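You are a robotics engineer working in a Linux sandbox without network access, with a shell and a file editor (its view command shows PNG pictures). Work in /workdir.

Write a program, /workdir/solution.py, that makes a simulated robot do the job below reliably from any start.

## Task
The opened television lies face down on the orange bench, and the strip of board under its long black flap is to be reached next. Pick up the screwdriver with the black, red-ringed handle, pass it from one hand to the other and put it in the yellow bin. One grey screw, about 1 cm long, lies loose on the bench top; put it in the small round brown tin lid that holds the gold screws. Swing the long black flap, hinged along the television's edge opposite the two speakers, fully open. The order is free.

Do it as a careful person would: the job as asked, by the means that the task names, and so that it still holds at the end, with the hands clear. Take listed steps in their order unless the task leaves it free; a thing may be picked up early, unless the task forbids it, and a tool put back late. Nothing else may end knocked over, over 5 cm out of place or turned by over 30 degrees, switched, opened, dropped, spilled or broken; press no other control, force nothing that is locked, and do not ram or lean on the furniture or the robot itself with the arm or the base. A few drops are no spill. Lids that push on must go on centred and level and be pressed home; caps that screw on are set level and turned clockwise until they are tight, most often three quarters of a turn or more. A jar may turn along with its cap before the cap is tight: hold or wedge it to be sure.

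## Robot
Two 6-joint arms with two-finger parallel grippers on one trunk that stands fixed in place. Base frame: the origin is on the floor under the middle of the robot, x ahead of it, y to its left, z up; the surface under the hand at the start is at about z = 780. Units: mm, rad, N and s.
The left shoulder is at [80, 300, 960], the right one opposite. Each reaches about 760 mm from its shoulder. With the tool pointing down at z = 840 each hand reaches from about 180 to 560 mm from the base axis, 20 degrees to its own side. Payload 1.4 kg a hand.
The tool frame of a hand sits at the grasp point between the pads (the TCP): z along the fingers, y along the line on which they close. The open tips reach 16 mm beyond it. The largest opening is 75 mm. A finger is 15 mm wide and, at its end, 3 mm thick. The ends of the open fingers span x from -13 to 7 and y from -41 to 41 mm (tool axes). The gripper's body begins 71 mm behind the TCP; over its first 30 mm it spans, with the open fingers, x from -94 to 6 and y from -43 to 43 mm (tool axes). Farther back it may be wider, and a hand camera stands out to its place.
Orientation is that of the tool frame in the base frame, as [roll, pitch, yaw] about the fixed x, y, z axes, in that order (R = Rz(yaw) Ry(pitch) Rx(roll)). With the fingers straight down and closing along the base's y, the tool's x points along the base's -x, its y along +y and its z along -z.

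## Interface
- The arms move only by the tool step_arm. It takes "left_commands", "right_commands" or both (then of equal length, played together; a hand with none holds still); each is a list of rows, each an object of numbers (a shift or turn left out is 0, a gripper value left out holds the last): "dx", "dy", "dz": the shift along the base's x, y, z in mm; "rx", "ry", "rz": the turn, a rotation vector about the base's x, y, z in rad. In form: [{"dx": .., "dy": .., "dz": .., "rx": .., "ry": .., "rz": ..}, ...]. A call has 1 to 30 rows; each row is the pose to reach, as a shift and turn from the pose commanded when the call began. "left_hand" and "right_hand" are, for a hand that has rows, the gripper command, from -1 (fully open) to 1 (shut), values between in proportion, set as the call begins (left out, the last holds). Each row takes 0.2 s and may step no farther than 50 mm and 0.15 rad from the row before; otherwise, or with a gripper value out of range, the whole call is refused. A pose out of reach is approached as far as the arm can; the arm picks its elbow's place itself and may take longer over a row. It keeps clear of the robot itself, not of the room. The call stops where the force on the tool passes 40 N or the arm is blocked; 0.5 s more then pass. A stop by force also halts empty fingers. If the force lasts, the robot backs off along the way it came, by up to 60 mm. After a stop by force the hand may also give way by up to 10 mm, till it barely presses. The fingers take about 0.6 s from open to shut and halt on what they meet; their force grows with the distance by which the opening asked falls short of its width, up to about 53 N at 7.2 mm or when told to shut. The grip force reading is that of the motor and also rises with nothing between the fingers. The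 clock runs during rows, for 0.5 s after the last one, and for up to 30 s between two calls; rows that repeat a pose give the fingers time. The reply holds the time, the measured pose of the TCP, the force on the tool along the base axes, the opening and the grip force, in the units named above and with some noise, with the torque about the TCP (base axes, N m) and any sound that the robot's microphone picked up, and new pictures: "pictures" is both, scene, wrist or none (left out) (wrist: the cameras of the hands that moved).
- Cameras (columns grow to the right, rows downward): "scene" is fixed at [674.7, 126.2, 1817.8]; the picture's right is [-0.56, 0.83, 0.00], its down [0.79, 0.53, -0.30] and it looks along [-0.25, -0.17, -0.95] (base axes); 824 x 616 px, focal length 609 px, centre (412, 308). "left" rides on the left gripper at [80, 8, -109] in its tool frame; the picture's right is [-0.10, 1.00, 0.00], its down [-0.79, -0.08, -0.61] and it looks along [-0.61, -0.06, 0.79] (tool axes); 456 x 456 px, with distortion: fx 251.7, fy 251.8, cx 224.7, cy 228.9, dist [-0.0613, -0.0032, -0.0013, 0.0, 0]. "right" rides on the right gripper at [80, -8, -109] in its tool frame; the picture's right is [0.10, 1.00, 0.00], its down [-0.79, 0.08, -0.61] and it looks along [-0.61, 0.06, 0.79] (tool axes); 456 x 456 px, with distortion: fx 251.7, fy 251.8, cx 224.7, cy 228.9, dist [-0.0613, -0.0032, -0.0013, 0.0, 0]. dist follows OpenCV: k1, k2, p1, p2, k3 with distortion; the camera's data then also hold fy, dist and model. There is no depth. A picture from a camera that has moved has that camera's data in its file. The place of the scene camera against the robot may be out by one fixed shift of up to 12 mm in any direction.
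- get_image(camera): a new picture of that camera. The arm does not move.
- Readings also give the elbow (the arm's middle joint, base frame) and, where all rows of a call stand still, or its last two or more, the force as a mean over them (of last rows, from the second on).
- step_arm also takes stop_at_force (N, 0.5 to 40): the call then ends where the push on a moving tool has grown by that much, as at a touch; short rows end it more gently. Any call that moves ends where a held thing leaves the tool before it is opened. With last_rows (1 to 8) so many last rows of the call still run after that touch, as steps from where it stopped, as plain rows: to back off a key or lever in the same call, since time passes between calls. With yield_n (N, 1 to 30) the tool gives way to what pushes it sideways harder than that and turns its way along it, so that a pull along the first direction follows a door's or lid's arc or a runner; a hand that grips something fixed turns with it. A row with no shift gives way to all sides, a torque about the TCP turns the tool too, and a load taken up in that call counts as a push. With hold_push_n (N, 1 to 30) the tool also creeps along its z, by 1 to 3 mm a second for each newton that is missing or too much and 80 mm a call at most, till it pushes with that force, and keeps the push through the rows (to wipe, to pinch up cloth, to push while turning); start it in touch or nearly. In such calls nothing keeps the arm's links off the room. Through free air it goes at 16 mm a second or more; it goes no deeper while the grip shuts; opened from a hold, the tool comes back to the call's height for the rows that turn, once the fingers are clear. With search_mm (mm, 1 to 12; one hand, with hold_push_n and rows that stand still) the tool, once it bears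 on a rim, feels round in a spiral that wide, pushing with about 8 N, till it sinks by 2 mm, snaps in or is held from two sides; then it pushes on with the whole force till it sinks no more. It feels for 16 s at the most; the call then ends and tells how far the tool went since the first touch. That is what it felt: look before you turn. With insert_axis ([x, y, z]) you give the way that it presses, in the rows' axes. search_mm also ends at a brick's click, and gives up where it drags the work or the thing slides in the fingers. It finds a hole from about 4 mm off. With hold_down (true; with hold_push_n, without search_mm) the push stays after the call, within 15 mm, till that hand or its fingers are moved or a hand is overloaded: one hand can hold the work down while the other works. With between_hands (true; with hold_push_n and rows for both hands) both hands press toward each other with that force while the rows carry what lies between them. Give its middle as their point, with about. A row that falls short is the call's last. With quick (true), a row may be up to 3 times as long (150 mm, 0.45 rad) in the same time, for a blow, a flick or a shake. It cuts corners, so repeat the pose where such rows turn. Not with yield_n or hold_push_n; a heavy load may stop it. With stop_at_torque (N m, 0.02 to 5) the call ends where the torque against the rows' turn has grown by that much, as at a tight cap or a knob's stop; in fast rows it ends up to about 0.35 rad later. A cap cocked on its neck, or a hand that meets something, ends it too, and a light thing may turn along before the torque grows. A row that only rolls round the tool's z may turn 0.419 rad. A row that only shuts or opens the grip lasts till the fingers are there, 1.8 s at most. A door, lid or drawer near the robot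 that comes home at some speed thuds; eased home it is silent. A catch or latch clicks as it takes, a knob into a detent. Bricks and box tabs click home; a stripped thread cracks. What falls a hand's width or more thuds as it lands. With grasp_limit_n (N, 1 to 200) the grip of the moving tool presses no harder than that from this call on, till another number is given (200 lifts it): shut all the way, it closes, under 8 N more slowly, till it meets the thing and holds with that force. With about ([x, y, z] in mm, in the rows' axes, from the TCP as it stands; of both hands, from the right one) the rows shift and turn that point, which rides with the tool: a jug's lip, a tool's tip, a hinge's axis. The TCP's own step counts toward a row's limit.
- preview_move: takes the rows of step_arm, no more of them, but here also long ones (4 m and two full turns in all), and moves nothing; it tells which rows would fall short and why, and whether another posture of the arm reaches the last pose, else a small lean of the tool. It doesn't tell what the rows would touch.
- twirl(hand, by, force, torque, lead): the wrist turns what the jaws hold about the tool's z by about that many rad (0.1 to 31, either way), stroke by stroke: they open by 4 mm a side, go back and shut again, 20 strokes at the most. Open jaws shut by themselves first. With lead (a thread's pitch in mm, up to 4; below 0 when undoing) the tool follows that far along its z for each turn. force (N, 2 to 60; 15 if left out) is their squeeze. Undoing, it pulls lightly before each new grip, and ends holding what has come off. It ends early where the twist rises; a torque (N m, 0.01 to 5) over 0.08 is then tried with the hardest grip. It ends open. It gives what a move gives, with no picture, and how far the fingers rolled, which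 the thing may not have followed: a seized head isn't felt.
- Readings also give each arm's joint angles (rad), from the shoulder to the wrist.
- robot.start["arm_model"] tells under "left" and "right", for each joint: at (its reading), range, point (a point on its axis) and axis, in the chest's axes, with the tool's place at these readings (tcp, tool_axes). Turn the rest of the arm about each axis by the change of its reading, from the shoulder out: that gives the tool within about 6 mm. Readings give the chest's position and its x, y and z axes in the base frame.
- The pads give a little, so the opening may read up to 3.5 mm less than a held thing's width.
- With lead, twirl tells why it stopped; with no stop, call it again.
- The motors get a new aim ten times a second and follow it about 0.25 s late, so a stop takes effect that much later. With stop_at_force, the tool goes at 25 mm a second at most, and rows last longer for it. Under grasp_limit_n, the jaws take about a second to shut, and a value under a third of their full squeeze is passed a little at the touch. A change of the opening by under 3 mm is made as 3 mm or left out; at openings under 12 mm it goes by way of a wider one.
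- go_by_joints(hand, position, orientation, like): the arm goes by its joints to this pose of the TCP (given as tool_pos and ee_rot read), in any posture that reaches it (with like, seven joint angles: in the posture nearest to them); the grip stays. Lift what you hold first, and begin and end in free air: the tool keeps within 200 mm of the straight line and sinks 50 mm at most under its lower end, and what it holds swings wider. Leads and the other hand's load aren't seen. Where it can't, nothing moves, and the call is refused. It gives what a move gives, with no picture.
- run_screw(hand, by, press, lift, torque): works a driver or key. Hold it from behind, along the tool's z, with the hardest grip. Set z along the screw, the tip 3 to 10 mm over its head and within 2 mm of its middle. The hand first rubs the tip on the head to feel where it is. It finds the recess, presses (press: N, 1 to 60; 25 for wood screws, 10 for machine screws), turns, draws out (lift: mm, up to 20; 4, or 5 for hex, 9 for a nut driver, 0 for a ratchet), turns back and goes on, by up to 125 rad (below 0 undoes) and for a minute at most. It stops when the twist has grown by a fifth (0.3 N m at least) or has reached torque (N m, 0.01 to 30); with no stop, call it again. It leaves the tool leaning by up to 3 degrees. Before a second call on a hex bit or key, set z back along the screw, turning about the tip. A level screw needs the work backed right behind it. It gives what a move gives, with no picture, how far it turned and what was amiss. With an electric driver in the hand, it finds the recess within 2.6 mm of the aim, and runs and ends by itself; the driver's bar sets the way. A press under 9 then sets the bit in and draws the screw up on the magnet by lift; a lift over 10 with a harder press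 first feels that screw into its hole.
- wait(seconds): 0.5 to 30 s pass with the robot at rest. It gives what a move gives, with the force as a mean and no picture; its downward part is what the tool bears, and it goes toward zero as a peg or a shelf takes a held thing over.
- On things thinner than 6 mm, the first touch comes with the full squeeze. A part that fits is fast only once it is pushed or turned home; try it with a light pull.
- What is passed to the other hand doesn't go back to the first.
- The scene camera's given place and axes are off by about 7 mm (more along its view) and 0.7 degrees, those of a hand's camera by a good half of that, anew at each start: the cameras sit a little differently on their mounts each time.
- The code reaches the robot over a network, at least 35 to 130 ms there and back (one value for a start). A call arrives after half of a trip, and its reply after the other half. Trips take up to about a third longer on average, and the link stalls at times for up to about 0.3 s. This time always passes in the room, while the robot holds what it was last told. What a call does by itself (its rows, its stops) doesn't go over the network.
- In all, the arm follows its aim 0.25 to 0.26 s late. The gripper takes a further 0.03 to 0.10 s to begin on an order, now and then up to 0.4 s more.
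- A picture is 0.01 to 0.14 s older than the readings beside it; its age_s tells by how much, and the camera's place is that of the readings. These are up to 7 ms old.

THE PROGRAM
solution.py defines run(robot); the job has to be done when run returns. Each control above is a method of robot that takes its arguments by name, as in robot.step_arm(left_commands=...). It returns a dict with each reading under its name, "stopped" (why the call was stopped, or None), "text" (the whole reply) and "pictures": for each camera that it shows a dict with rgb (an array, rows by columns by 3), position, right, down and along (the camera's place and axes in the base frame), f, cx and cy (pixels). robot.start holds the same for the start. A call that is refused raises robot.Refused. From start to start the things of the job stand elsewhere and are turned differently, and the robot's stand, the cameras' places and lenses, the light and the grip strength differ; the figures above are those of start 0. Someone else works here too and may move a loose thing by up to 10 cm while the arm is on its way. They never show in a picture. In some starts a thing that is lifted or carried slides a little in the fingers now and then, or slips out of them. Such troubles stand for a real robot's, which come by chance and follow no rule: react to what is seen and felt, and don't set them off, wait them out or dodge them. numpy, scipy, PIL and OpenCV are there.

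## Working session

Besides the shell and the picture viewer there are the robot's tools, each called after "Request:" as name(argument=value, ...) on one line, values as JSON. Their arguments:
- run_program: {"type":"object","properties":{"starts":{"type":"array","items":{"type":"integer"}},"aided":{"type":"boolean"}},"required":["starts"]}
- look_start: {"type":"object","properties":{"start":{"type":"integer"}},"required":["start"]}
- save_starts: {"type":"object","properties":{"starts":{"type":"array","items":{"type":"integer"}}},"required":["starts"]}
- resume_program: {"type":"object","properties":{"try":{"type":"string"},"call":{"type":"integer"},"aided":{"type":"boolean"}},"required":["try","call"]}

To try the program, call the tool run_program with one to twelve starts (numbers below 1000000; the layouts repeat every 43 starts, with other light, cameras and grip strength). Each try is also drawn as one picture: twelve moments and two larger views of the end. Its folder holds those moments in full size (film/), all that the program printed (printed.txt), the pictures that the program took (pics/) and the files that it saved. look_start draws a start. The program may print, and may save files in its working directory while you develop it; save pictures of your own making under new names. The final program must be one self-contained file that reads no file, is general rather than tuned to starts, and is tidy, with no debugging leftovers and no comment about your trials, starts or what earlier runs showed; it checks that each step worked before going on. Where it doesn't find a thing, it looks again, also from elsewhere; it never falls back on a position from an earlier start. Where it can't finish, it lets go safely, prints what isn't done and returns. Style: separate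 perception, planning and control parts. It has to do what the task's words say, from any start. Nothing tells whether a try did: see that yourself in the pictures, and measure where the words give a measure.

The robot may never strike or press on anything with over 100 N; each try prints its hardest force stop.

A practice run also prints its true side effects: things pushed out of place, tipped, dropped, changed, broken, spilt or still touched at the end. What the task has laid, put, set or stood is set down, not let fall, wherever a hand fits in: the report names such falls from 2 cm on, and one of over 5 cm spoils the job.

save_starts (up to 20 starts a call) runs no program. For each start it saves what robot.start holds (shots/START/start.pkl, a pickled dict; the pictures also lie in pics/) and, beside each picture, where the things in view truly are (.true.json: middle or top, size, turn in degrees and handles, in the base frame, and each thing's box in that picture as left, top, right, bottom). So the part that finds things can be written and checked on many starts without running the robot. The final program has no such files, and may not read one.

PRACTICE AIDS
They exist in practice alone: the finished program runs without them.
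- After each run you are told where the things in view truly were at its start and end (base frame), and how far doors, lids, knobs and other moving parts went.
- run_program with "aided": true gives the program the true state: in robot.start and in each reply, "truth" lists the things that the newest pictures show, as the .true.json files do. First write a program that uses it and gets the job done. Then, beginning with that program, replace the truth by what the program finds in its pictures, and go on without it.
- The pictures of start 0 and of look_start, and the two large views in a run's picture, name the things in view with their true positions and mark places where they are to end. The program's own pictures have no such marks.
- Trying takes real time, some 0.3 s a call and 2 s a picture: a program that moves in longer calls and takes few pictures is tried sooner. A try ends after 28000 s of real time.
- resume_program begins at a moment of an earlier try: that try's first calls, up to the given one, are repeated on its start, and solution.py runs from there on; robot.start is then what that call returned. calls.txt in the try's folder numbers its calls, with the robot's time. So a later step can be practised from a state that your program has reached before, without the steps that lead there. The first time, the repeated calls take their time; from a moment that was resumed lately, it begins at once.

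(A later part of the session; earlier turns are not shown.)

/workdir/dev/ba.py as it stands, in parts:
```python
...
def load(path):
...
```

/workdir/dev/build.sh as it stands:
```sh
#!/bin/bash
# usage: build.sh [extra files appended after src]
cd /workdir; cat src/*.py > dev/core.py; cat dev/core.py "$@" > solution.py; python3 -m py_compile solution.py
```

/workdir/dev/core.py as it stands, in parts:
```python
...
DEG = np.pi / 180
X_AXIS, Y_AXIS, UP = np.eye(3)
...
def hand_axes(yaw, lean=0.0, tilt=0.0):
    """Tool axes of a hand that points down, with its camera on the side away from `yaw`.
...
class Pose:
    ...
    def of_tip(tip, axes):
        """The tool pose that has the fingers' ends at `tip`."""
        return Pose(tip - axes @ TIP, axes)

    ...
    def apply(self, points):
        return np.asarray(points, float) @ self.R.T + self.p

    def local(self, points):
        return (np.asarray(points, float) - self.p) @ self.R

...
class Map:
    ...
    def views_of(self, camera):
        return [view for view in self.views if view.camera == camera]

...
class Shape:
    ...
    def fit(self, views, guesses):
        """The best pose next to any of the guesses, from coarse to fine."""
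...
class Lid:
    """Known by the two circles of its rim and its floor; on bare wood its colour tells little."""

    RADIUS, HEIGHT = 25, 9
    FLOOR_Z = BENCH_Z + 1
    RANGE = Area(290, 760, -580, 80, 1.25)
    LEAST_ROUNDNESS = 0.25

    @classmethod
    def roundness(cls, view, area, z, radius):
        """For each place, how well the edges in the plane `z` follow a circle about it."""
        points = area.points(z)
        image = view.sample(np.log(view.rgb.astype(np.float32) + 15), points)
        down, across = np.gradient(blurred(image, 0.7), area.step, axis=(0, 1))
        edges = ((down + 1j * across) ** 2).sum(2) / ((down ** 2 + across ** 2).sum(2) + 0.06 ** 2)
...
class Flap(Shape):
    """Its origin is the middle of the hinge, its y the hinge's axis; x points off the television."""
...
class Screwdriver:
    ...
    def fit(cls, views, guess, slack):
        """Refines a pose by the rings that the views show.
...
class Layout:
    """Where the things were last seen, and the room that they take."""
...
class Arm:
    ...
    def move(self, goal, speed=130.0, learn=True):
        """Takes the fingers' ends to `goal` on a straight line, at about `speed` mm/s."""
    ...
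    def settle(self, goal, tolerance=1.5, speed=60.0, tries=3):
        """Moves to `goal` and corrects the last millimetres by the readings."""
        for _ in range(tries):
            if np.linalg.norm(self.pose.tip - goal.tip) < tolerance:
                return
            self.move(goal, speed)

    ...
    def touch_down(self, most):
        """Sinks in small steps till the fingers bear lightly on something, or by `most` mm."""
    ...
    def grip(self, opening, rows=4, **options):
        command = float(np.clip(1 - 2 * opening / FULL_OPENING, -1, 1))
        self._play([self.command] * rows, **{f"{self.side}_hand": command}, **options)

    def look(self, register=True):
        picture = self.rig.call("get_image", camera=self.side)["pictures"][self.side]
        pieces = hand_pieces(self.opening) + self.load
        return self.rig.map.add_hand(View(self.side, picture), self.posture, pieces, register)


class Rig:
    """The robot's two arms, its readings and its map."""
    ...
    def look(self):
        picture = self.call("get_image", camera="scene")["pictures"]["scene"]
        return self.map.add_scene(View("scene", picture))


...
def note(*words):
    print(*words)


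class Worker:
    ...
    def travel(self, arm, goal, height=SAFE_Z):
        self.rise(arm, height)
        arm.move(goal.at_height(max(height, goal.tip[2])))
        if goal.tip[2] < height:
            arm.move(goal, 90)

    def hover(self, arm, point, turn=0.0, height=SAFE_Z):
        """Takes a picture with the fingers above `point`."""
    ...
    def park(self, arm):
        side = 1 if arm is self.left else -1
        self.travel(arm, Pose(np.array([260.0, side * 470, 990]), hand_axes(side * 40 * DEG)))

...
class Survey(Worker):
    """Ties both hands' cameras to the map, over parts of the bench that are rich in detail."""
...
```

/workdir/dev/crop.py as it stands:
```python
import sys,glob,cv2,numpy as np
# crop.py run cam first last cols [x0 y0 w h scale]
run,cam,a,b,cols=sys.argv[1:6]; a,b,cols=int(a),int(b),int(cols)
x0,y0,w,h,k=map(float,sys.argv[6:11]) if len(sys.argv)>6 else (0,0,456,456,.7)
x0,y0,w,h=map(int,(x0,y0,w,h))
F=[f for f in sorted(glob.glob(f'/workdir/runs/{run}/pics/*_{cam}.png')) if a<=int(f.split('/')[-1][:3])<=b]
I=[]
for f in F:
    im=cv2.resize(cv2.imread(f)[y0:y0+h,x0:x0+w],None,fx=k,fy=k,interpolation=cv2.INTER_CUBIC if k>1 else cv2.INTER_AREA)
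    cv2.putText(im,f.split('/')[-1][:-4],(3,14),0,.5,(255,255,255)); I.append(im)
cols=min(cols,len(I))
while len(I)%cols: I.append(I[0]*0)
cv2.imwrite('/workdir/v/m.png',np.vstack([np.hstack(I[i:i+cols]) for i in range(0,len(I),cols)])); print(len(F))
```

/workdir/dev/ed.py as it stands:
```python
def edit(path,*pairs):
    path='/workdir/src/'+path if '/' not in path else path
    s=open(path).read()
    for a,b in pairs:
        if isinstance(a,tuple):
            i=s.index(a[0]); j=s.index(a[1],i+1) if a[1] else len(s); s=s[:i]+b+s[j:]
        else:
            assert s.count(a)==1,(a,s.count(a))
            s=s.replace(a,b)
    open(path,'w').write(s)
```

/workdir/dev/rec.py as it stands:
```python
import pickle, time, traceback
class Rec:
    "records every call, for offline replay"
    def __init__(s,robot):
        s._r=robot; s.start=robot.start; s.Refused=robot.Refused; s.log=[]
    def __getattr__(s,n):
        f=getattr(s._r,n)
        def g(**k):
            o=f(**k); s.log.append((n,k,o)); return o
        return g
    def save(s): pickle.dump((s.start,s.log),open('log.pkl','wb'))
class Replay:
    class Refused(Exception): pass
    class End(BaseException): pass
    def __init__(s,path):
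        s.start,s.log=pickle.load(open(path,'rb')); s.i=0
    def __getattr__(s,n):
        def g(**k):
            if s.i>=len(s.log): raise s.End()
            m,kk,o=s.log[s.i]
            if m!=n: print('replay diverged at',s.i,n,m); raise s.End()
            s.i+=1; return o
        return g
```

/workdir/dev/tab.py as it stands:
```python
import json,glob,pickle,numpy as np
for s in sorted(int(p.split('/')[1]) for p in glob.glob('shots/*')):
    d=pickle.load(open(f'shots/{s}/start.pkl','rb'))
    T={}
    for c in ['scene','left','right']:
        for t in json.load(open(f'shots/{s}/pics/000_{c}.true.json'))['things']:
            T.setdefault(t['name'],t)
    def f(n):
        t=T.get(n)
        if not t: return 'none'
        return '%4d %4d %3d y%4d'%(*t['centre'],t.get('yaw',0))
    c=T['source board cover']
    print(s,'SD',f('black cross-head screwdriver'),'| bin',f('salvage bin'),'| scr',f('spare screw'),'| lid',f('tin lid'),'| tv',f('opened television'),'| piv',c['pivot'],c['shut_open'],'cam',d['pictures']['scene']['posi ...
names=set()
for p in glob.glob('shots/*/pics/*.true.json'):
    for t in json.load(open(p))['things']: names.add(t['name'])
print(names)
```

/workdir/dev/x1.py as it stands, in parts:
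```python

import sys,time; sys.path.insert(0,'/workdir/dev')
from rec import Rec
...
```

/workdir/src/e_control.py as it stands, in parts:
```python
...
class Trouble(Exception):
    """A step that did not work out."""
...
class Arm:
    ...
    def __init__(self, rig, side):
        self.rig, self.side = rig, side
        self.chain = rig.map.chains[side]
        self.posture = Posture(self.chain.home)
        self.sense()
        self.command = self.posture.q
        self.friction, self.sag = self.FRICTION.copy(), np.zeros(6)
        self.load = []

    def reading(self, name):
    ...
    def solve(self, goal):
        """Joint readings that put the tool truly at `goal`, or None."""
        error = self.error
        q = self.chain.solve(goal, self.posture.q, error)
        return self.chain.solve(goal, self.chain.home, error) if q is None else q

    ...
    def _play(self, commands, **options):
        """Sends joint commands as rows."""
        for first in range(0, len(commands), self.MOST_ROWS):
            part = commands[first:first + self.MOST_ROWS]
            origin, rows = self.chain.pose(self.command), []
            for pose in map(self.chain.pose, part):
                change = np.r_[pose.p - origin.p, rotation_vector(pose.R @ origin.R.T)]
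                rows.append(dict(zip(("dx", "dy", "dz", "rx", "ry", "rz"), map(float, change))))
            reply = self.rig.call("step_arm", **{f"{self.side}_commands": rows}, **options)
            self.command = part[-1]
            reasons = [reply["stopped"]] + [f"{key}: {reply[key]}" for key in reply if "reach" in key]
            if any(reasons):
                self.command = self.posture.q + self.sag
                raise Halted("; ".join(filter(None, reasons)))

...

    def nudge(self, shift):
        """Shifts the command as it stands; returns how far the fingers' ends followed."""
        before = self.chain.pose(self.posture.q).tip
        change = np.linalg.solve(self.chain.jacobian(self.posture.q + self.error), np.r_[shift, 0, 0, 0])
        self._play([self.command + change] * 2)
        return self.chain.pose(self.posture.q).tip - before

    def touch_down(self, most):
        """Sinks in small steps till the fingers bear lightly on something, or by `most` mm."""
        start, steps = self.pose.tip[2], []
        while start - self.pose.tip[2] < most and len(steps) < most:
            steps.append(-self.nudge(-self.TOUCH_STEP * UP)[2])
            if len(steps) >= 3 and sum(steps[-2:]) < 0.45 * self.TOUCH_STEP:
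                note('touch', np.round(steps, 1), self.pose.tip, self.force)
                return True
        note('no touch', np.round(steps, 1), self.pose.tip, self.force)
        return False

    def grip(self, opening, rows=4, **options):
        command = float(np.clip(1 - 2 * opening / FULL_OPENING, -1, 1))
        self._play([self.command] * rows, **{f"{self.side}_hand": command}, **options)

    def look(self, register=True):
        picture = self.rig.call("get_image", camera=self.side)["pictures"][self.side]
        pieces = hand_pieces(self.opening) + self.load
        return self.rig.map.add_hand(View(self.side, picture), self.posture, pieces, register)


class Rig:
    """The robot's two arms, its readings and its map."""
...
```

```bash
cd /workdir && python3 - <<'E'
import json
for t in json.load(open('shots/2/pics/000_scene.true.json'))['things']: print(t)
E
ls runs/003_start0/pics runs/004_start5/pics runs/005_start1/pics| head -80; python3 dev/tab.py | cut -c1-175
```

```text
{'name': 'black cross-head screwdriver', 'centre': [437.0, 36.0, 807.0], 'size': [129.0, 19.0, 19.0], 'yaw': -150.0, 'tilt': 2, 'foot_top_z': [795.0, 818.0], 'box': [421, 249, 486, 259]}
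{'name': 'salvage bin', 'centre': [486.0, -417.0, 817.0], 'size': [124.0, 176.0, 75.0], 'yaw': 24.0, 'tilt': 0, 'foot_top_z': [780.0, 855.0], 'box': [297, 413, 385, 524]}
{'name': 'spare screw', 'centre': [471.0, -111.0, 784.0], 'size': [6.0, 6.0, 8.0], 'yaw': -147.0, 'tilt': 0, 'foot_top_z': [780.0, 788.0]}
{'name': 'tin lid', 'centre': [534.0, -254.0, 784.0], 'size': [50.0, 50.0, 9.0], 'yaw': 63.0, 'tilt': 0, 'foot_top_z': [780.0, 789.0], 'box': [401, 391, 428, 418]}
{'name': 'source board cover', 'centre': [638.0, 261.0, 808.0], 'handles': [[622.0, 288.0, 812.0]], 'moves': 'turns', 'axis': [-0.1, 1.0, 0.0], 'pivot': [654.0, 266.0, 804.0], 'now': -0.0, 'shut_open': [0.0, 130.0], 'box': [560, 147, 633, 285]}
{'name': 'speaker lead plug', 'centre': [396.0, 285.0, 808.0], 'size': [5.0, 13.0, 11.0], 'yaw': 170.0, 'tilt': 90, 'foot_top_z': [806.0, 811.0]}
{'name': 'key lead', 'centre': [388.0, 296.0, 802.0], 'corners': [[434.0, 293.0, 808.0], [425.0, 343.0, 801.0], [323.0, 236.0, 801.0], [323.0, 236.0, 801.0]], 'top_z': 808.0, 'box': [456, 135, 525, 156]}
{'name': 'key lead plug', 'centre': [434.0, 289.0, 808.0], 'size': [5.0, 20.0, 11.0], 'yaw': 169.0, 'tilt': 90, 'foot_top_z': [806.0, 811.0]}
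{'name': 'left speaker lead', 'centre': [364.0, 312.0, 806.0], 'corners': [[392.0, 302.0, 808.0], [342.0, 336.0, 806.0], [335.0, 333.0, 809.0], [393.0, 289.0, 808.0]], 'top_z': 809.0, 'box': [484, 118, 501, 146]}
{'name': 'backlight lead plug', 'centre': [455.0, 291.0, 808.0], 'size': [5.0, 12.0, 11.0], 'yaw': 170.0, 'tilt': 90, 'foot_top_z': [806.0, 811.0]}
{'name': 'tape over the leads', 'centre': [445.0, 320.0, 800.0], 'corners': [[484.0, 320.0, 799.0], [481.0, 336.0, 799.0], [406.0, 320.0, 799.0], [410.0, 304.0, 799.0]], 'top_z': 805.0, 'own_corners': [[410.0, 304.0, 799.0], [484.0, 320.0, 799.0], [481.0, 336.0, 799.0], [406.0, 320.0, 799.0]], 'lies_open': 1.0, 'box': [508, 142, 545, 159]}
{'name': 'board screw', 'centre': [387.0, 238.0, 804.0], 'size': [6.0, 6.0, 8.0], 'yaw': -85.0, 'tilt': 0, 'foot_top_z': [800.0, 808.0]}
{'name': 'right speaker lead', 'centre': [377.0, 232.0, 803.0], 'corners': [[374.0, 87.0, 804.0], [395.0, 333.0, 805.0], [361.0, 337.0, 802.0], [358.0, 84.0, 809.0]], 'top_z': 809.0, 'box': [432, 124, 507, 218]}
{'name': 'tape on the bracket', 'centre': [350.0, 242.0, 801.0], 'corners': [[363.0, 203.0, 801.0], [355.0, 283.0, 801.0], [338.0, 281.0, 801.0], [345.0, 201.0, 801.0]], 'top_z': 804.0, 'own_corners': [[338.0, 281.0, 801.0], [345.0, 201.0, 801.0], [363.0, 203.0, 801.0], [355.0, 283.0, 801.0]], 'lies_open': 1.0, 'box': [457, 139, 481, 173]}
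{'name': 'left speaker', 'centre': [327.0, 354.0, 813.0], 'size': [94.0, 22.0, 25.0], 'yaw': -85.0, 'tilt': 0, 'foot_top_z': [801.0, 826.0], 'box': [473, 86, 499, 129]}
{'name': 'television bezel', 'centre': [483.0, 252.0, 789.0], 'size': [550.0, 356.0, 16.0], 'yaw': -85.0, 'tilt': 0, 'foot_top_z': [780.0, 798.0], 'box': [394, 54, 654, 338]}
runs/003_start0/pics:
000_left.json
000_left.png
000_right.json
000_right.png
000_scene.json
000_scene.png
001_left.json
001_left.png
002_left.json
002_left.png
003_left.json
003_left.png
004_left.json
004_left.png
006_left.json
006_left.png
007_left.json
007_left.png
009_right.json
009_right.png
010_right.json
010_right.png
011_right.json
011_right.png
012_scene.json
012_scene.png

runs/004_start5/pics:
000_left.json
000_left.png
000_right.json
000_right.png
000_scene.json
000_scene.png

runs/005_start1/pics:
000_left.json
000_left.png
000_right.json
000_right.png
000_scene.json
000_scene.png
004_scene.json
004_scene.png
005_right.json
005_right.png
006_right.json
006_right.png
007_right.json
007_right.png
009_right.json
009_right.png
010_right.json
010_right.png
011_right.json
011_right.png
012_right.json
012_right.png
014_right.json
014_right.png
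015_right.json
015_right.png
016_right.json
016_right.png
018_right.json
018_right.png
019_right.json
019_right.png
022_left.json
022_left.png
024_left.json
024_left.png
025_left.json
025_left.png
026_left.json
026_left.png
027_left.json
027_left.png
028_left.json
0 SD  387   86 807 y-150 | bin  442 -310 817 y 153 | scr  450  -56 784 y-144 | lid  368 -142 784 y -66 | tv  440  303 801 y -85 | piv [604.0, 316.0, 804.0] [0.0, 130.0] cam [ 
1 SD  487  -14 807 y-150 | bin  514 -390 817 y -22 | scr  426 -234 784 y-177 | lid  621 -243 784 y  77 | tv none | piv [704.0, 216.0, 804.0] [0.0, 130.0] cam [ 634.7  -63.6 18
2 SD  437   36 807 y-150 | bin  486 -417 817 y  24 | scr  471 -111 784 y-147 | lid  534 -254 784 y  63 | tv none | piv [654.0, 266.0, 804.0] [0.0, 130.0] cam [ 591.6 -340.1 18
3 SD  437   36 807 y-150 | bin  448 -426 817 y 112 | scr  432 -267 784 y -75 | lid  572 -217 784 y  88 | tv none | piv [654.0, 266.0, 804.0] [0.0, 130.0] cam [ 451.6   13.2 22
4 SD  437   36 807 y-150 | bin  462 -365 817 y -94 | scr  458  -90 784 y -83 | lid  475 -253 784 y -98 | tv none | piv [654.0, 266.0, 804.0] [0.0, 130.0] cam [  35.9  173.3 21
5 SD  387  -14 807 y-150 | bin  408 -446 817 y  38 | scr  399 -139 784 y -49 | lid  412 -237 784 y -71 | tv none | piv [604.0, 216.0, 804.0] [0.0, 130.0] cam [ 616.3 -188.5 18
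6 SD  437   36 807 y-150 | bin  450 -320 817 y   0 | scr none | lid  561 -331 784 y -14 | tv none | piv [654.0, 266.0, 804.0] [0.0, 130.0] cam [ 441.6  225.6 1804.5] 593.9
7 SD  437   36 807 y-150 | bin  484 -406 817 y  47 | scr  425 -215 784 y  38 | lid  504 -230 784 y 176 | tv none | piv [654.0, 266.0, 804.0] [0.0, 130.0] cam [ 384.  -156.8 18
8 SD  437  -14 807 y-150 | bin  448 -408 817 y  21 | scr  396 -166 784 y-113 | lid  433 -243 784 y  77 | tv none | piv [654.0, 216.0, 804.0] [0.0, 130.0] cam [ 603.7  -27.2 18
9 SD  487   86 807 y-150 | bin  454 -296 817 y   0 | scr none | lid  582 -147 784 y -90 | tv none | piv [704.0, 316.0, 804.0] [0.0, 130.0] cam [ 194.1  -70.9 1838.7] 846.2
10 SD  437   86 807 y-150 | bin  459 -364 817 y  -4 | scr  366  -76 784 y-145 | lid  567 -151 784 y 169 | tv none | piv [654.0, 316.0, 804.0] [0.0, 130.0] cam [ 609.2 -154.5 1
11 SD  487   86 807 y-150 | bin  474 -310 817 y 154 | scr  417  -76 784 y 178 | lid  554 -142 784 y  -5 | tv none | piv [704.0, 316.0, 804.0] [0.0, 130.0] cam [ 256.    81.6 1
12 SD  387   36 807 y-150 | bin  458 -436 817 y-162 | scr  457 -116 784 y 174 | lid  376 -191 784 y  11 | tv  440  253 801 y -85 | piv [604.0, 266.0, 804.0] [0.0, 130.0] cam [
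13 SD  437   36 807 y-150 | bin  481 -331 817 y  37 | scr none | lid  465 -179 784 y-179 | tv none | piv [654.0, 266.0, 804.0] [0.0, 130.0] cam [ 350.4 -380.7 2171.2] 801.2
14 SD  437   36 807 y-150 | bin  499 -361 817 y 119 | scr  403  -87 784 y 160 | lid  566 -218 784 y 119 | tv none | piv [654.0, 266.0, 804.0] [0.0, 130.0] cam [ 318.3 -259.1 1
15 SD  437  -14 807 y-150 | bin  454 -444 817 y-100 | scr  442 -317 784 y  -9 | lid  575 -244 784 y   0 | tv none | piv [654.0, 216.0, 804.0] [0.0, 130.0] cam [ 540.5 -382.  2
16 SD  437   86 807 y-150 | bin  518 -364 817 y-169 | scr none | lid  558 -208 784 y-172 | tv none | piv [654.0, 316.0, 804.0] [0.0, 130.0] cam [ 497.3 -314.6 1858.6] 550.4
17 SD  437   86 807 y-150 | bin  491 -349 817 y-166 | scr  370  -96 784 y  56 | lid  575 -175 784 y -76 | tv none | piv [654.0, 316.0, 804.0] [0.0, 130.0] cam [ 320.9 -372.4 1
18 SD  437  -14 807 y-150 | bin  440 -447 817 y 174 | scr  425 -122 784 y -41 | lid  494 -282 784 y  -9 | tv none | piv [654.0, 216.0, 804.0] [0.0, 130.0] cam [ 721.1 -123.  2
19 SD  437   86 807 y-150 | bin  515 -335 817 y  11 | scr  470  -34 784 y-177 | lid  570 -156 784 y  86 | tv none | piv [654.0, 316.0, 804.0] [0.0, 130.0] cam [ 355.9 -468.4 2
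20 SD  437   86 807 y-150 | bin  500 -402 817 y-103 | scr none | lid  557 -198 784 y  71 | tv none | piv [654.0, 316.0, 804.0] [0.0, 130.0] cam [ 667.  -110.4 1874.8] 636.7
21 SD  487   86 807 y-150 | bin  478 -306 817 y  21 | scr  531  -48 784 y  35 | lid  613 -219 784 y  95 | tv none | piv [704.0, 316.0, 804.0] [0.0, 130.0] cam [ 472.3  177.6 1
22 SD  437   36 807 y-150 | bin  534 -353 817 y 176 | scr  417 -146 784 y 167 | lid  459 -182 784 y  90 | tv none | piv [654.0, 266.0, 804.0] [0.0, 130.0] cam [ 290.7 -310.3 2
23 SD  487   86 807 y-150 | bin  539 -382 817 y-168 | scr  452  -14 784 y -68 | lid  585 -135 784 y  18 | tv none | piv [704.0, 316.0, 804.0] [0.0, 130.0] cam [ 518.4 -302.  1
24 SD  437   86 807 y-150 | bin  437 -390 817 y-166 | scr  370 -103 784 y -77 | lid  557 -139 784 y 117 | tv none | piv [654.0, 316.0, 804.0] [0.0, 130.0] cam [ 258.3 -359.3 1
25 SD  387   86 807 y-150 | bin  410 -233 817 y   5 | scr none | lid  524 -200 784 y 173 | tv  440  303 801 y -85 | piv [604.0, 316.0, 804.0] [0.0, 130.0] cam [ 320.5  -35.6 1
26 SD  387   36 807 y-150 | bin  374 -426 817 y  -9 | scr  435 -108 784 y-148 | lid  463 -282 784 y 120 | tv  440  253 801 y -85 | piv [604.0, 266.0, 804.0] [0.0, 130.0] cam [
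27 SD  487   36 807 y-150 | bin  560 -352 817 y  24 | scr  493  -90 784 y 169 | lid  493 -181 784 y -11 | tv none | piv [704.0, 266.0, 804.0] [0.0, 130.0] cam [ 277.6 -302.3 1
28 SD  437   36 807 y-150 | bin  450 -320 817 y   0 | scr  411 -117 784 y -46 | lid  561 -282 784 y -74 | tv none | piv [654.0, 266.0, 804.0] [0.0, 130.0] cam [ 790.3 -472.5 1
29 SD  437   36 807 y-150 | bin  490 -388 817 y  84 | scr  393 -140 784 y -30 | lid  469 -245 784 y 156 | tv none | piv [654.0, 266.0, 804.0] [0.0, 130.0] cam [ 609.5 -189.1 1
{'salvage bin', 'board screw', 'tape over the leads', 'key lead plug', 'spare screw', 'tin lid', 'tape on the backlight lead', 'left speaker', 'key and sensor board', 'backlig
```

```bash
cd /workdir && python3 dev/crop.py 003_start0 left 1 7 3 0 0 456 456 1.0
```

```text
6
```

View /workdir/v/m.png

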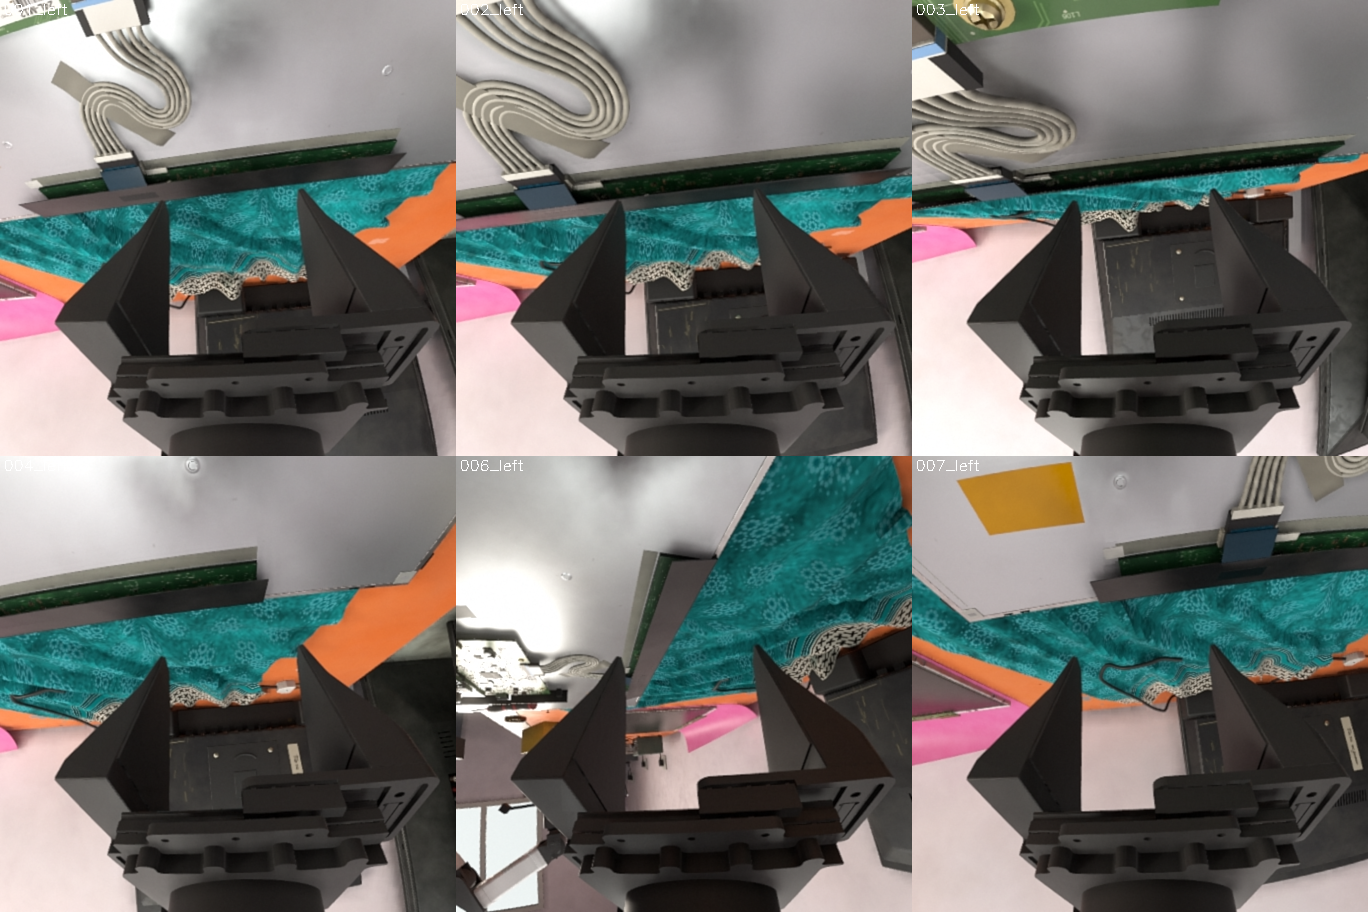

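```bash
cd /workdir && cat >> src/f_job.py <<'E'

class FlapStep(Worker):
    """One fingertip slips under the flap's free edge and sweeps round the hinge."""

    NAME = "the flap is not open"
    OPENING = 24
    STATION = 50                # along the hinge, clear of the ribbon cable
    RADIUS = 22
    ENTRY = 7.5                 # height over the television's back
    LEAN = 45 * DEG

    def __init__(self, rig, layout):
        super().__init__(rig, layout)
        self.arm = self.left
        self.level = 0.0

    def locate(self):
        layout = self.layout
        views = [self.hover(self.arm, layout.flap.apply([-30, along, 0])) for along in (-90, 110)]
        sighting = Flap().fit(views + self.rig.map.views_of("scene"), [layout.flap])
        note('flap', layout.flap.p, '->', sighting.pose.p, sighting.pose.yaw / DEG, sighting.clarity, sighting.seen)
        layout.flap = sighting.pose

    def hook(self, point):
        """The tool pose with the lower fingertip at `point` of the flap's frame."""
        flap = self.layout.flap
        axes = hand_axes(flap.yaw - 90 * DEG, 0, self.LEAN)
        tip = flap.apply(point + self.STATION * Y_AXIS + self.level * UP)
        return Pose.of_tip(tip + axes[:, 1] * (self.OPENING / 2 + 1.2), axes)

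    def fingertip(self):
        """Where the lower fingertip is, in the flap's frame."""
        pose = self.arm.pose
        tip = pose.tip - pose.R[:, 1] * (self.OPENING / 2 + 1.2)
        return self.layout.flap.local(tip) - self.STATION * Y_AXIS - self.level * UP

    def run(self):
        arm = self.arm
        self.locate()
        arm.grip(self.OPENING)
        back = Layout.TELEVISION_TOP - Flap.HINGE_Z
        self.travel(arm, self.hook(np.array([-52, 0, back + 30])))
        arm.look()
        arm.settle(self.hook(np.array([-52, 0, back + 7])))
        arm.touch_down(16)
        self.level += self.fingertip()[2] - 1 - back
        note('level', self.level, self.fingertip())
        arm.look(register=False)
        for across in (-50, -38, -self.RADIUS):
            arm.settle(self.hook(np.array([across, 0, back + self.ENTRY])), 1.0, 30)
            note('in', self.fingertip(), arm.force)
            arm.look(register=False)
        for angle in np.arange(25, 156, 13) * DEG:
            arm.move(self.hook(Flap.across(angle, self.RADIUS)), 30)
            x, y, z = self.fingertip()
            note('arc', round(angle / DEG), round(np.arctan2(z, -x) / DEG), round(np.hypot(x, z), 1), round(y, 1), arm.force,
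                 arm.chain.pose(arm.command - arm.sag * 0).tip - arm.chain.pose(arm.posture.q).tip)
            arm.look(register=False)
        arm.move(self.hook(np.array([-5, 0, 45])), 40)
        self.locate()
        self.park(arm)
        self.rig.look()
E
cat > dev/x2.py <<'E'

import sys,time; sys.path.insert(0,'/workdir/dev')
from rec import Rec
np.set_printoptions(precision=1,suppress=True,linewidth=170)
def work(robot):
    rig=Rig(robot); layout=Layout()
    Survey(rig,layout).run(); w=FlapStep(rig,layout); w.park(w.right); w.run()
def run(robot):
    r=Rec(robot)
    try: work(r)
    finally: r.save()
E
python3 - <<'E'
import sys; sys.path.insert(0,'/workdir/dev')
from ed import edit
edit('c_things.py',('LEAST_ROUNDNESS = 0.25','LEAST_ROUNDNESS = 0.4'))
E
dev/build.sh dev/x2.py && python3 - <<'E'
import sys; sys.path.insert(0,'/workdir/dev')
from core import *
a=hand_axes(-90*DEG,0,45*DEG); print(a.round(2))
E
```

```text
[[-0.    0.71  0.71]
 [ 1.    0.    0.  ]
 [ 0.    0.71 -0.71]]
```

Request:
run_program(starts=[2], aided=true)

```text
start 2: the program crashed; ended at 84 s after 44 calls; force stops 1, the hardest at 40 N; side effects: none; picture: runs/010_start2/film.png
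truly, at the start (base frame, mm): black cross-head screwdriver middle [437.0, 36.0, 807.0], turned -150.0 degrees; salvage bin middle [486.0, -417.0, 817.0], turned 24.0 degrees; spare screw middle [471.0, -111.0, 784.0], turned -147.0 degrees; tin lid middle [534.0, -254.0, 784.0], turned 63.0 degrees; source board cover middle [638.0, 261.0, 808.0], turned to -0.0 degrees (shut 0.0, open 130.0); speaker lead plug middle [396.0, 285.0, 808.0], turned 170.0 degrees; key lead middle [388.0, 296.0, 802.0]; key lead plug middle [434.0, 289.0, 808.0], turned 169.0 degrees; left speaker lead middle [364.0, 312.0, 806.0]; backlight lead plug middle [455.0, 291.0, 808.0], turned 170.0 degrees; tape over the leads middle [445.0, 320.0, 800.0], its own corners [[410.0, 304.0, 799.0], [484.0, 320.0, 799.0], [481.0, 336.0, 799.0], [406.0, 320.0, 799.0]], 100% lying open; board screw middle [387.0, 238.0, 804.0], turned -85.0 degrees; right speaker lead middle [377.0, 232.0, 803.0]; tape on the bracket middle [350.0, 242.0, 801.0], its own corners [[338.0, 281.0, 801.0], [345.0, 201.0, 801.0], [363.0, 203.0, 801.0], [355.0, 283.0, 801.0]], 100% lying open; left speaker middle [327.0, 354.0, 813.0], turned -85.0 degrees; television bezel middle [483.0, 252.0, 789.0], turned -85.0 degrees
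truly, at the end (base frame, mm): black cross-head screwdriver middle [438.0, 37.0, 807.0], turned -150.0 degrees; salvage bin middle [486.0, -417.0, 817.0], turned 24.0 degrees; tin lid middle [534.0, -254.0, 784.0], turned 63.0 degrees; source board cover middle [640.0, 261.0, 808.0], turned to -0.0 degrees (shut 0.0, open 130.0); ribbon strand middle [568.0, 234.0, 802.0]; ribbon strand middle [567.0, 230.0, 802.0]; ribbon strand middle [566.0, 226.0, 803.0]; ribbon strand middle [565.0, 221.0, 802.0]; tape on the ribbon middle [571.0, 214.0, 801.0], its own corners [[592.0, 247.0, 799.0], [539.0, 193.0, 799.0], [550.0, 182.0, 799.0], [602.0, 236.0, 799.0]], 100% lying open; ribbon strand middle [563.0, 217.0, 802.0]; ribbon plug middle [616.0, 201.0, 803.0], turned -85.0 degrees; board screw middle [507.0, 255.0, 805.0], turned -85.0 degrees; teal printed cloth middle [758.0, 233.0, 785.0], its own corners [[432.0, 483.0, 781.0], [562.0, -151.0, 781.0], [1035.0, 109.0, 782.0], [928.0, 487.0, 781.0]], 95% lying open; opened television middle [492.0, 253.0, 801.0], turned -85.0 degrees; television bezel middle [484.0, 253.0, 789.0], turned -85.0 degrees; tape over the leads middle [447.0, 321.0, 800.0], its own corners [[412.0, 304.0, 799.0], [486.0, 320.0, 799.0], [483.0, 337.0, 799.0], [408.0, 321.0, 799.0]], 100% lying open
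truly, parts that move: source board cover turns from 0 (shut) to 130 (open) degrees: -0 at the start, -0 to -0 on the way, -0 at the end
layout [657.7 267.5 804. ] [ 487.7 -417.7  780. ] [ 536.1 -252.6  781. ] [-0.4  0.1 -0.4  0.5 -0.4  1.2] [-0.2 -0.4  0.3 -0.6 -0.1 -0.5]
flap [657.7 267.5 804. ] -> [654.7 267.6 804. ] 5.772625077538116 0.4185962953429291 0.71875
touch [-0.  -0.6 -1.3] [609.9 311.9 817.4] [-5.7  1.3  2.9]
level 7.869524781312748 [-49.3  -1.5  -4. ]
in [-49.9  -0.4   3.6] [ 4.3 -0.5 -2.3]
in [-38.7   0.1   2.3] [-4.6  0.   0.6]
Traceback (most recent call last):
  File "solution.py", line 1612, in run
    try: work(r)
         ~~~~^^^
  File "solution.py", line 1609, in work
    Survey(rig,layout).run(); w=FlapStep(rig,layout); w.park(w.right); w.run()
                                                                       ~~~~~^^
  File "solution.py", line 1590, in run
    arm.settle(self.hook(np.array([across, 0, back + self.ENTRY])), 1.0, 30)
    ~~~~~~~~~~^^^^^^^^^^^^^^^^^^^^^^^^^^^^^^^^^^^^^^^^^^^^^^^^^^^^^^^^^^^^^^
  File "solution.py", line 1319, in settle
    self.move(goal, speed)
    ~~~~~~~~~^^^^^^^^^^^^^
  File "solution.py", line 1285, in move
    self._follow(corners - np.outer(shares, change), speed, learn)
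    ~~~~~~~~~~~~^^^^^^^^^^^^^^^^^^^^^^^^^^^^^^^^^^^^^^^^^^^^^^^^^^
  File "solution.py", line 1307, in _follow
    self._play(commands + commands[-1:])
    ~~~~~~~~~~^^^^^^^^^^^^^^^^^^^^^^^^^^
  File "solution.py", line 1269, in _play
    raise Halted("; ".join(filter(None, reasons)))
<run_path>.Halted: stopped in row 5 (left hand): the force on the tool passed its limit at 40 N (the readings are from after the stop); the commanded pose is now the measured one
```

```bash
cd /workdir && python3 dev/crop.py 010_start2 left 20 99 3 0 0 456 456 1.0 && python3 - <<'E'
import pickle,numpy as np
np.set_printoptions(precision=2,suppress=True,linewidth=170)
s,log=pickle.load(open('runs/010_start2/log.pkl','rb'))
for i,(n,k,o) in enumerate(log):
    if i>=30 and n=='step_arm':
        r=k.get('left_commands'); 
        if r: print(i,len(r),np.array([r[-1][c] for c in ('dx','dy','dz')]),o['left_tool_pos'],o['left_contact_force'],o['left_joint angles'])
print(log[-1][2]['text'])
E
```

```text
6
31 6 [  1.29  -1.55 -24.55] [595.1, 309.0, 824.2] [-1.3, 0.4, 1.9] [0.112, 0.686, 0.0, 1.864, -0.178, 1.724, -1.45]
32 2 [ 7.   -1.03 16.31] [597.0, 308.5, 826.2] [-1.6, 0.0, -2.0] [0.112, 0.684, 0.0, 1.862, -0.185, 1.723, -1.447]
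33 2 [ 0.02 -0.   -2.  ] [597.1, 308.7, 826.2] [-1.8, 1.2, -0.9] [0.112, 0.684, 0.0, 1.862, -0.185, 1.721, -1.447]
34 2 [ 0.01 -0.   -2.  ] [597.8, 308.4, 826.8] [-0.4, -0.3, -1.1] [0.112, 0.686, 0.0, 1.862, -0.19, 1.721, -1.447]
35 2 [-0.01  0.   -2.  ] [599.1, 306.8, 828.0] [-5.7, 1.3, 2.9] [0.113, 0.686, 0.0, 1.862, -0.199, 1.723, -1.442]
37 6 [ 0.76  0.85 13.76] [598.5, 308.6, 833.2] [-0.8, -0.3, -2.3] [0.11, 0.672, 0.0, 1.854, -0.162, 1.721, -1.449]
38 2 [-0.26  0.24  0.63] [598.1, 308.7, 833.8] [-1.2, -0.3, -3.6] [0.11, 0.67, 0.0, 1.841, -0.138, 1.723, -1.442]
39 2 [-1.63  0.27 -1.73] [598.9, 308.4, 836.0] [4.3, -0.5, -2.3] [0.112, 0.667, 0.0, 1.845, -0.145, 1.723, -1.443]
41 6 [ 10.89   2.28 -11.37] [609.7, 310.9, 834.0] [-4.6, 0.0, 0.6] [0.105, 0.702, 0.0, 1.785, -0.12, 1.719, -1.449]
43 7 [16.29  1.35 -0.14] [622.4, 311.4, 837.2] [1.8, -0.5, -0.4] [0.101, 0.731, 0.0, 1.723, -0.098, 1.721, -1.452]
t: 83.9
left_tool_pos: [622.4, 311.4, 837.2]
left_ee_rot: [2.346, -0.021, 1.66]
left_contact_force: [1.8, -0.5, -0.4]
left_moment: [0.03, 0.03, -0.01]
left_opening: 23.9
left_finger_force: 0.1
left_joint angles: [0.101, 0.731, 0.0, 1.723, -0.098, 1.721, -1.452]
left_elbow: [255.0, 279.8, 1155.9]
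right_tool_pos: [258.1, -468.9, 989.1]
right_ee_rot: [-3.136, -0.016, 2.435]
right_contact_force: [1.7, 0.4, -0.5]
right_moment: [0.0, -0.04, -0.01]
right_opening: 75.0
right_finger_force: 0.1
right_joint angles: [-0.703, 0.136, 0.0, 1.648, 1.374, 1.574, 0.003]
right_elbow: [103.0, -336.0, 1222.0]
left joints allow a turn about the tool's z of: [0.524, -3.491]
chest position: [0.1, 0.0, 959.9]
chest axes: [[1.0, 0.0, 0.0], [0.0, 1.0, 0.0], [0.0, 0.0, 1.0]]
stops so far: 1, the hardest at 40 N
stopped in row 5 (left hand): the force on the tool passed its limit at 40 N (the readings are from after the stop); the commanded pose is now the measured one
```

View /workdir/v/m.png

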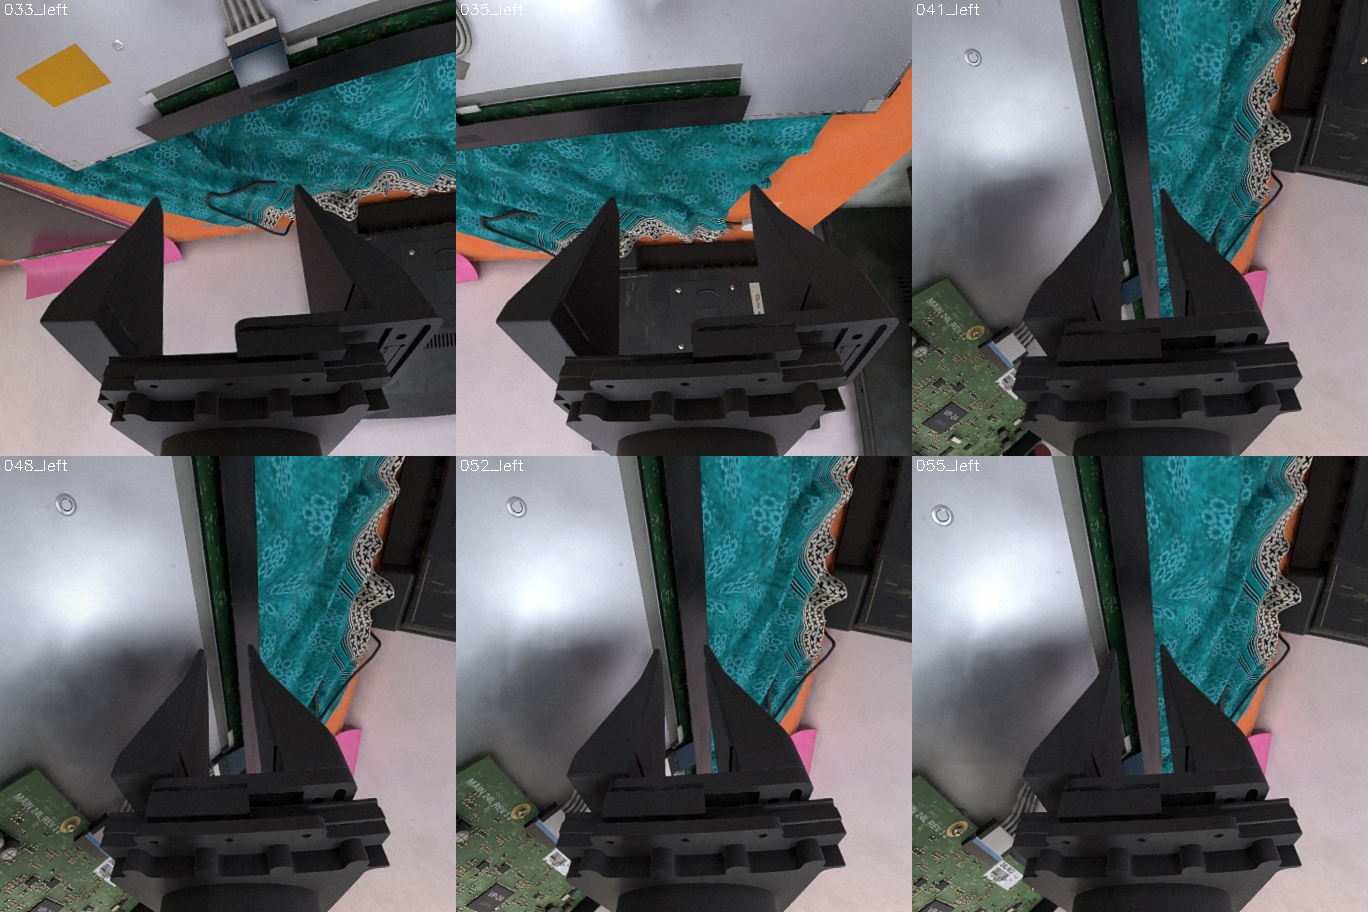

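```bash
cd /workdir && python3 - <<'E'
import sys; sys.path.insert(0,'/workdir/dev')
from ed import edit
edit('e_control.py',
('''        self.friction, self.sag = self.FRICTION.copy(), np.zeros(6)
''','''        self.friction, self.sag = self.FRICTION.copy(), np.zeros(6)
        self.drive = np.zeros(6)                         # the way each joint was last driven
'''),
('''        self._play(commands + commands[-1:])
''','''        self.drive = np.where(sense, sense, self.drive)
        self._play(commands + commands[-1:])
'''),
('''                self.command = self.posture.q + self.sag
''','''                self.command, self.drive = self.posture.q + self.sag, np.zeros(6)
'''),
(('    def nudge(','    def grip('),'''    def nudge(self, shift):
        """Shifts the command as it stands; returns how far the fingers' ends followed."""
        before = self.chain.pose(self.posture.q).tip
        jacobian = self.chain.jacobian(self.posture.q + self.error, self.pose.tip)
        change = np.linalg.solve(jacobian, np.r_[shift, 0, 0, 0])
        drive = np.where(abs(change) > self.STILL, np.sign(change), self.drive)
        change, self.drive = change + 0.8 * (drive - self.drive) * self.friction, drive
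        self._play([self.command + change] * 2)
        return self.chain.pose(self.posture.q).tip - before

    def creep(self, goal, direction, step, steer=True):
        """Takes the fingers' ends along a line to the point `goal`; False if they are held back."""
        gains = []
        while (ahead := (goal - self.pose.tip) @ direction) > 0.3 * step:
            aside = goal - self.pose.tip - ahead * direction
            aside *= steer * min(1, 0.5 * step / (np.linalg.norm(aside) + 1e-6))
            stride = min(step, ahead)
            gains.append(self.nudge(stride * direction + aside) @ direction / stride)
            note('   creep', round(gains[-1], 2), self.pose.tip - goal, self.force)
            under_way = sum(gains) > 1.2 or len(gains) > 6
            if under_way and len(gains) > 2 and sum(gains[-2:]) < 0.45:
                return False
        return True

    def touch_down(self, most):
        """Sinks till the fingers bear lightly on something (True), or by `most` mm."""
        return not self.creep(self.pose.tip - most * UP, -UP, self.TOUCH_STEP, steer=False)

'''))
edit('f_job.py',
(('        back = Layout.TELEVISION_TOP','        arm.move(self.hook(np.array([-5'),'''        back = Layout.TELEVISION_TOP - Flap.HINGE_Z
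        self.travel(arm, self.hook(np.array([-58, 0, back + 30])))
        arm.look()
        arm.move(self.hook(np.array([-58, 0, back + 11])), 40)
        arm.touch_down(20)
        arm.look()
        self.level += self.fingertip()[2] - 1 - back
        note('level', self.level, self.fingertip())
        outward = self.layout.flap.R[:, 0]
        arm.move(self.hook(np.array([-54, 0, back + self.ENTRY])), 40)
        arm.creep(self.hook(np.array([-40, 0, back + self.ENTRY])).tip, outward, 4)
        note('in', self.fingertip(), arm.force)
        arm.look()
        note('in', self.fingertip(), arm.force)
        if not arm.creep(self.hook(np.array([-self.RADIUS, 0, back + self.ENTRY])).tip, outward, 3):
            arm.look()
            raise Trouble("held back")
        arm.look(register=False)
        for k in range(24):
            x, y, z = now = self.fingertip()
            angle = np.arctan2(z, -x)
            note('arc', round(angle / DEG), round(np.hypot(x, z), 1), round(y, 1), arm.force,
                 arm.chain.pose(arm.command).tip - arm.chain.pose(arm.posture.q).tip)
            if angle > 155 * DEG:
                break
            arm.nudge(self.layout.flap.R @ (Flap.across(angle + 11 * DEG, self.RADIUS) - now))
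            if k % 4 == 3:
                arm.look(register=False)
'''))
E
dev/build.sh dev/x2.py
```

```text
(no output)
```

Request:
run_program(starts=[2], aided=true)

```text
start 2: the program crashed; ended at 113 s after 77 calls; force stops 0; side effects: tv cover is still touched; picture: runs/011_start2/film.png
truly, at the start (base frame, mm): black cross-head screwdriver middle [437.0, 36.0, 807.0], turned -150.0 degrees; salvage bin middle [486.0, -417.0, 817.0], turned 24.0 degrees; spare screw middle [471.0, -111.0, 784.0], turned -147.0 degrees; tin lid middle [534.0, -254.0, 784.0], turned 63.0 degrees; source board cover middle [638.0, 261.0, 808.0], turned to -0.0 degrees (shut 0.0, open 130.0); speaker lead plug middle [396.0, 285.0, 808.0], turned 170.0 degrees; key lead middle [388.0, 296.0, 802.0]; key lead plug middle [434.0, 289.0, 808.0], turned 169.0 degrees; left speaker lead middle [364.0, 312.0, 806.0]; backlight lead plug middle [455.0, 291.0, 808.0], turned 170.0 degrees; tape over the leads middle [445.0, 320.0, 800.0], its own corners [[410.0, 304.0, 799.0], [484.0, 320.0, 799.0], [481.0, 336.0, 799.0], [406.0, 320.0, 799.0]], 100% lying open; board screw middle [387.0, 238.0, 804.0], turned -85.0 degrees; right speaker lead middle [377.0, 232.0, 803.0]; tape on the bracket middle [350.0, 242.0, 801.0], its own corners [[338.0, 281.0, 801.0], [345.0, 201.0, 801.0], [363.0, 203.0, 801.0], [355.0, 283.0, 801.0]], 100% lying open; left speaker middle [327.0, 354.0, 813.0], turned -85.0 degrees; television bezel middle [483.0, 252.0, 789.0], turned -85.0 degrees
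truly, at the end (base frame, mm): black cross-head screwdriver middle [440.0, 39.0, 807.0], turned -150.0 degrees; salvage bin middle [486.0, -417.0, 817.0], turned 24.0 degrees; tin lid middle [534.0, -254.0, 784.0], turned 63.0 degrees; source board cover middle [675.0, 265.0, 813.0], turned to 130.0 degrees (shut 0.0, open 130.0); teal printed cloth middle [763.0, 231.0, 785.0], its own corners [[437.0, 484.0, 781.0], [562.0, -151.0, 781.0], [1040.0, 101.0, 782.0], [938.0, 486.0, 781.0]], 96% lying open; ribbon plug middle [620.0, 201.0, 803.0], turned -85.0 degrees; ribbon strand middle [572.0, 235.0, 802.0]; ribbon strand middle [571.0, 231.0, 802.0]; ribbon strand middle [570.0, 227.0, 803.0]; ribbon strand middle [569.0, 223.0, 802.0]; tape on the ribbon middle [576.0, 215.0, 801.0], its own corners [[597.0, 248.0, 799.0], [543.0, 195.0, 799.0], [554.0, 183.0, 799.0], [607.0, 237.0, 799.0]], 100% lying open; ribbon strand middle [568.0, 218.0, 802.0]; opened television middle [496.0, 255.0, 801.0], turned -85.0 degrees; television bezel middle [489.0, 254.0, 789.0], turned -85.0 degrees; tape over the leads middle [452.0, 323.0, 800.0], its own corners [[416.0, 307.0, 799.0], [491.0, 322.0, 799.0], [488.0, 338.0, 799.0], [413.0, 323.0, 799.0]], 100% lying open; amber tape middle [598.0, 80.0, 800.0], its own corners [[583.0, 106.0, 799.0], [584.0, 53.0, 799.0], [614.0, 54.0, 800.0], [613.0, 107.0, 800.0]], 100% lying open
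truly, parts that move: source board cover turns from 0 (shut) to 130 (open) degrees: -0 at the start, -0 to 130 on the way, 130 at the end
0.2  0.5] [ 1.   1.2 -3.8]
arc 89 22.3 -0.1 [-6.1  0.5  0.9] [ 0.7  1.4 -4.2]
arc 99 20.9 -0.0 [-4.6 -0.3  1. ] [ 1.4  1.5 -3.2]
arc 111 23.6 0.3 [-5.8 -0.3  1.6] [ 0.4  1.1 -4.7]
arc 123 20.9 -0.0 [-7.3  0.7  0.5] [ 0.6  1.2 -3.6]
arc 134 22.6 -0.4 [-6.9  0.   1.2] [-0.   1.6 -4. ]
arc 144 22.9 -0.1 [-4.7 -0.4  0.7] [ 0.5  1.7 -3.9]
arc 149 25.8 -0.5 [-0.8 -0.4  1.4] [-1.6  2.2 -8.2]
arc 150 27.2 -0.9 [-0.5 -1.3  3. ] [ -7.8   3.1 -18. ]
arc 153 28.2 -1.2 [ 1.3 -1.5  4.1] [-12.1   3.9 -24. ]
arc 154 28.4 -1.1 [ 2.  -1.6  4. ] [-16.6   4.8 -30.3]
arc 155 27.2 -0.9 [ 0.9 -2.2  4.9] [-20.3   5.5 -35.8]
arc 157 26.9 -0.8 [ 0.7 -1.7  5.7] [-24.    6.1 -40.9]
Traceback (most recent call last):
  File "solution.py", line 1375, in call
    reply = getattr(self.robot, control)(**arguments)
  File "/workdir/dev/rec.py", line 9, in g
    o=f(**k); s.log.append((n,k,o)); return o
Refused: row 1 steps farther than a row can; nothing moved

The above exception was the direct cause of the following exception:

Traceback (most recent call last):
  File "solution.py", line 1634, in run
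    try: work(r)
         ~~~~^^^
  File "solution.py", line 1631, in work
    Survey(rig,layout).run(); w=FlapStep(rig,layout); w.park(w.right); w.run()
                                                                       ~~~~~^^
  File "solution.py", line 1621, in run
    arm.move(self.hook(np.array([-5, 0, 45])), 40)
    ~~~~~~~~^^^^^^^^^^^^^^^^^^^^^^^^^^^^^^^^^^^^^^
  File "solution.py", line 1286, in move
    self._follow(corners - np.outer(shares, change), speed, learn)
    ~~~~~~~~~~~~^^^^^^^^^^^^^^^^^^^^^^^^^^^^^^^^^^^^^^^^^^^^^^^^^^
  File "solution.py", line 1309, in _follow
    self._play(commands + commands[-1:])
    ~~~~~~~~~~^^^^^^^^^^^^^^^^^^^^^^^^^^
  File "solution.py", line 1265, in _play
    reply = self.rig.call("step_arm", **{f"{self.side}_commands": rows}, **options)
  File "solution.py", line 1377, in call
    raise Trouble(f"{control} was refused: {refusal}") from refusal
<run_path>.Trouble: step_arm was refused: row 1 steps farther than a row can; nothing moved
```

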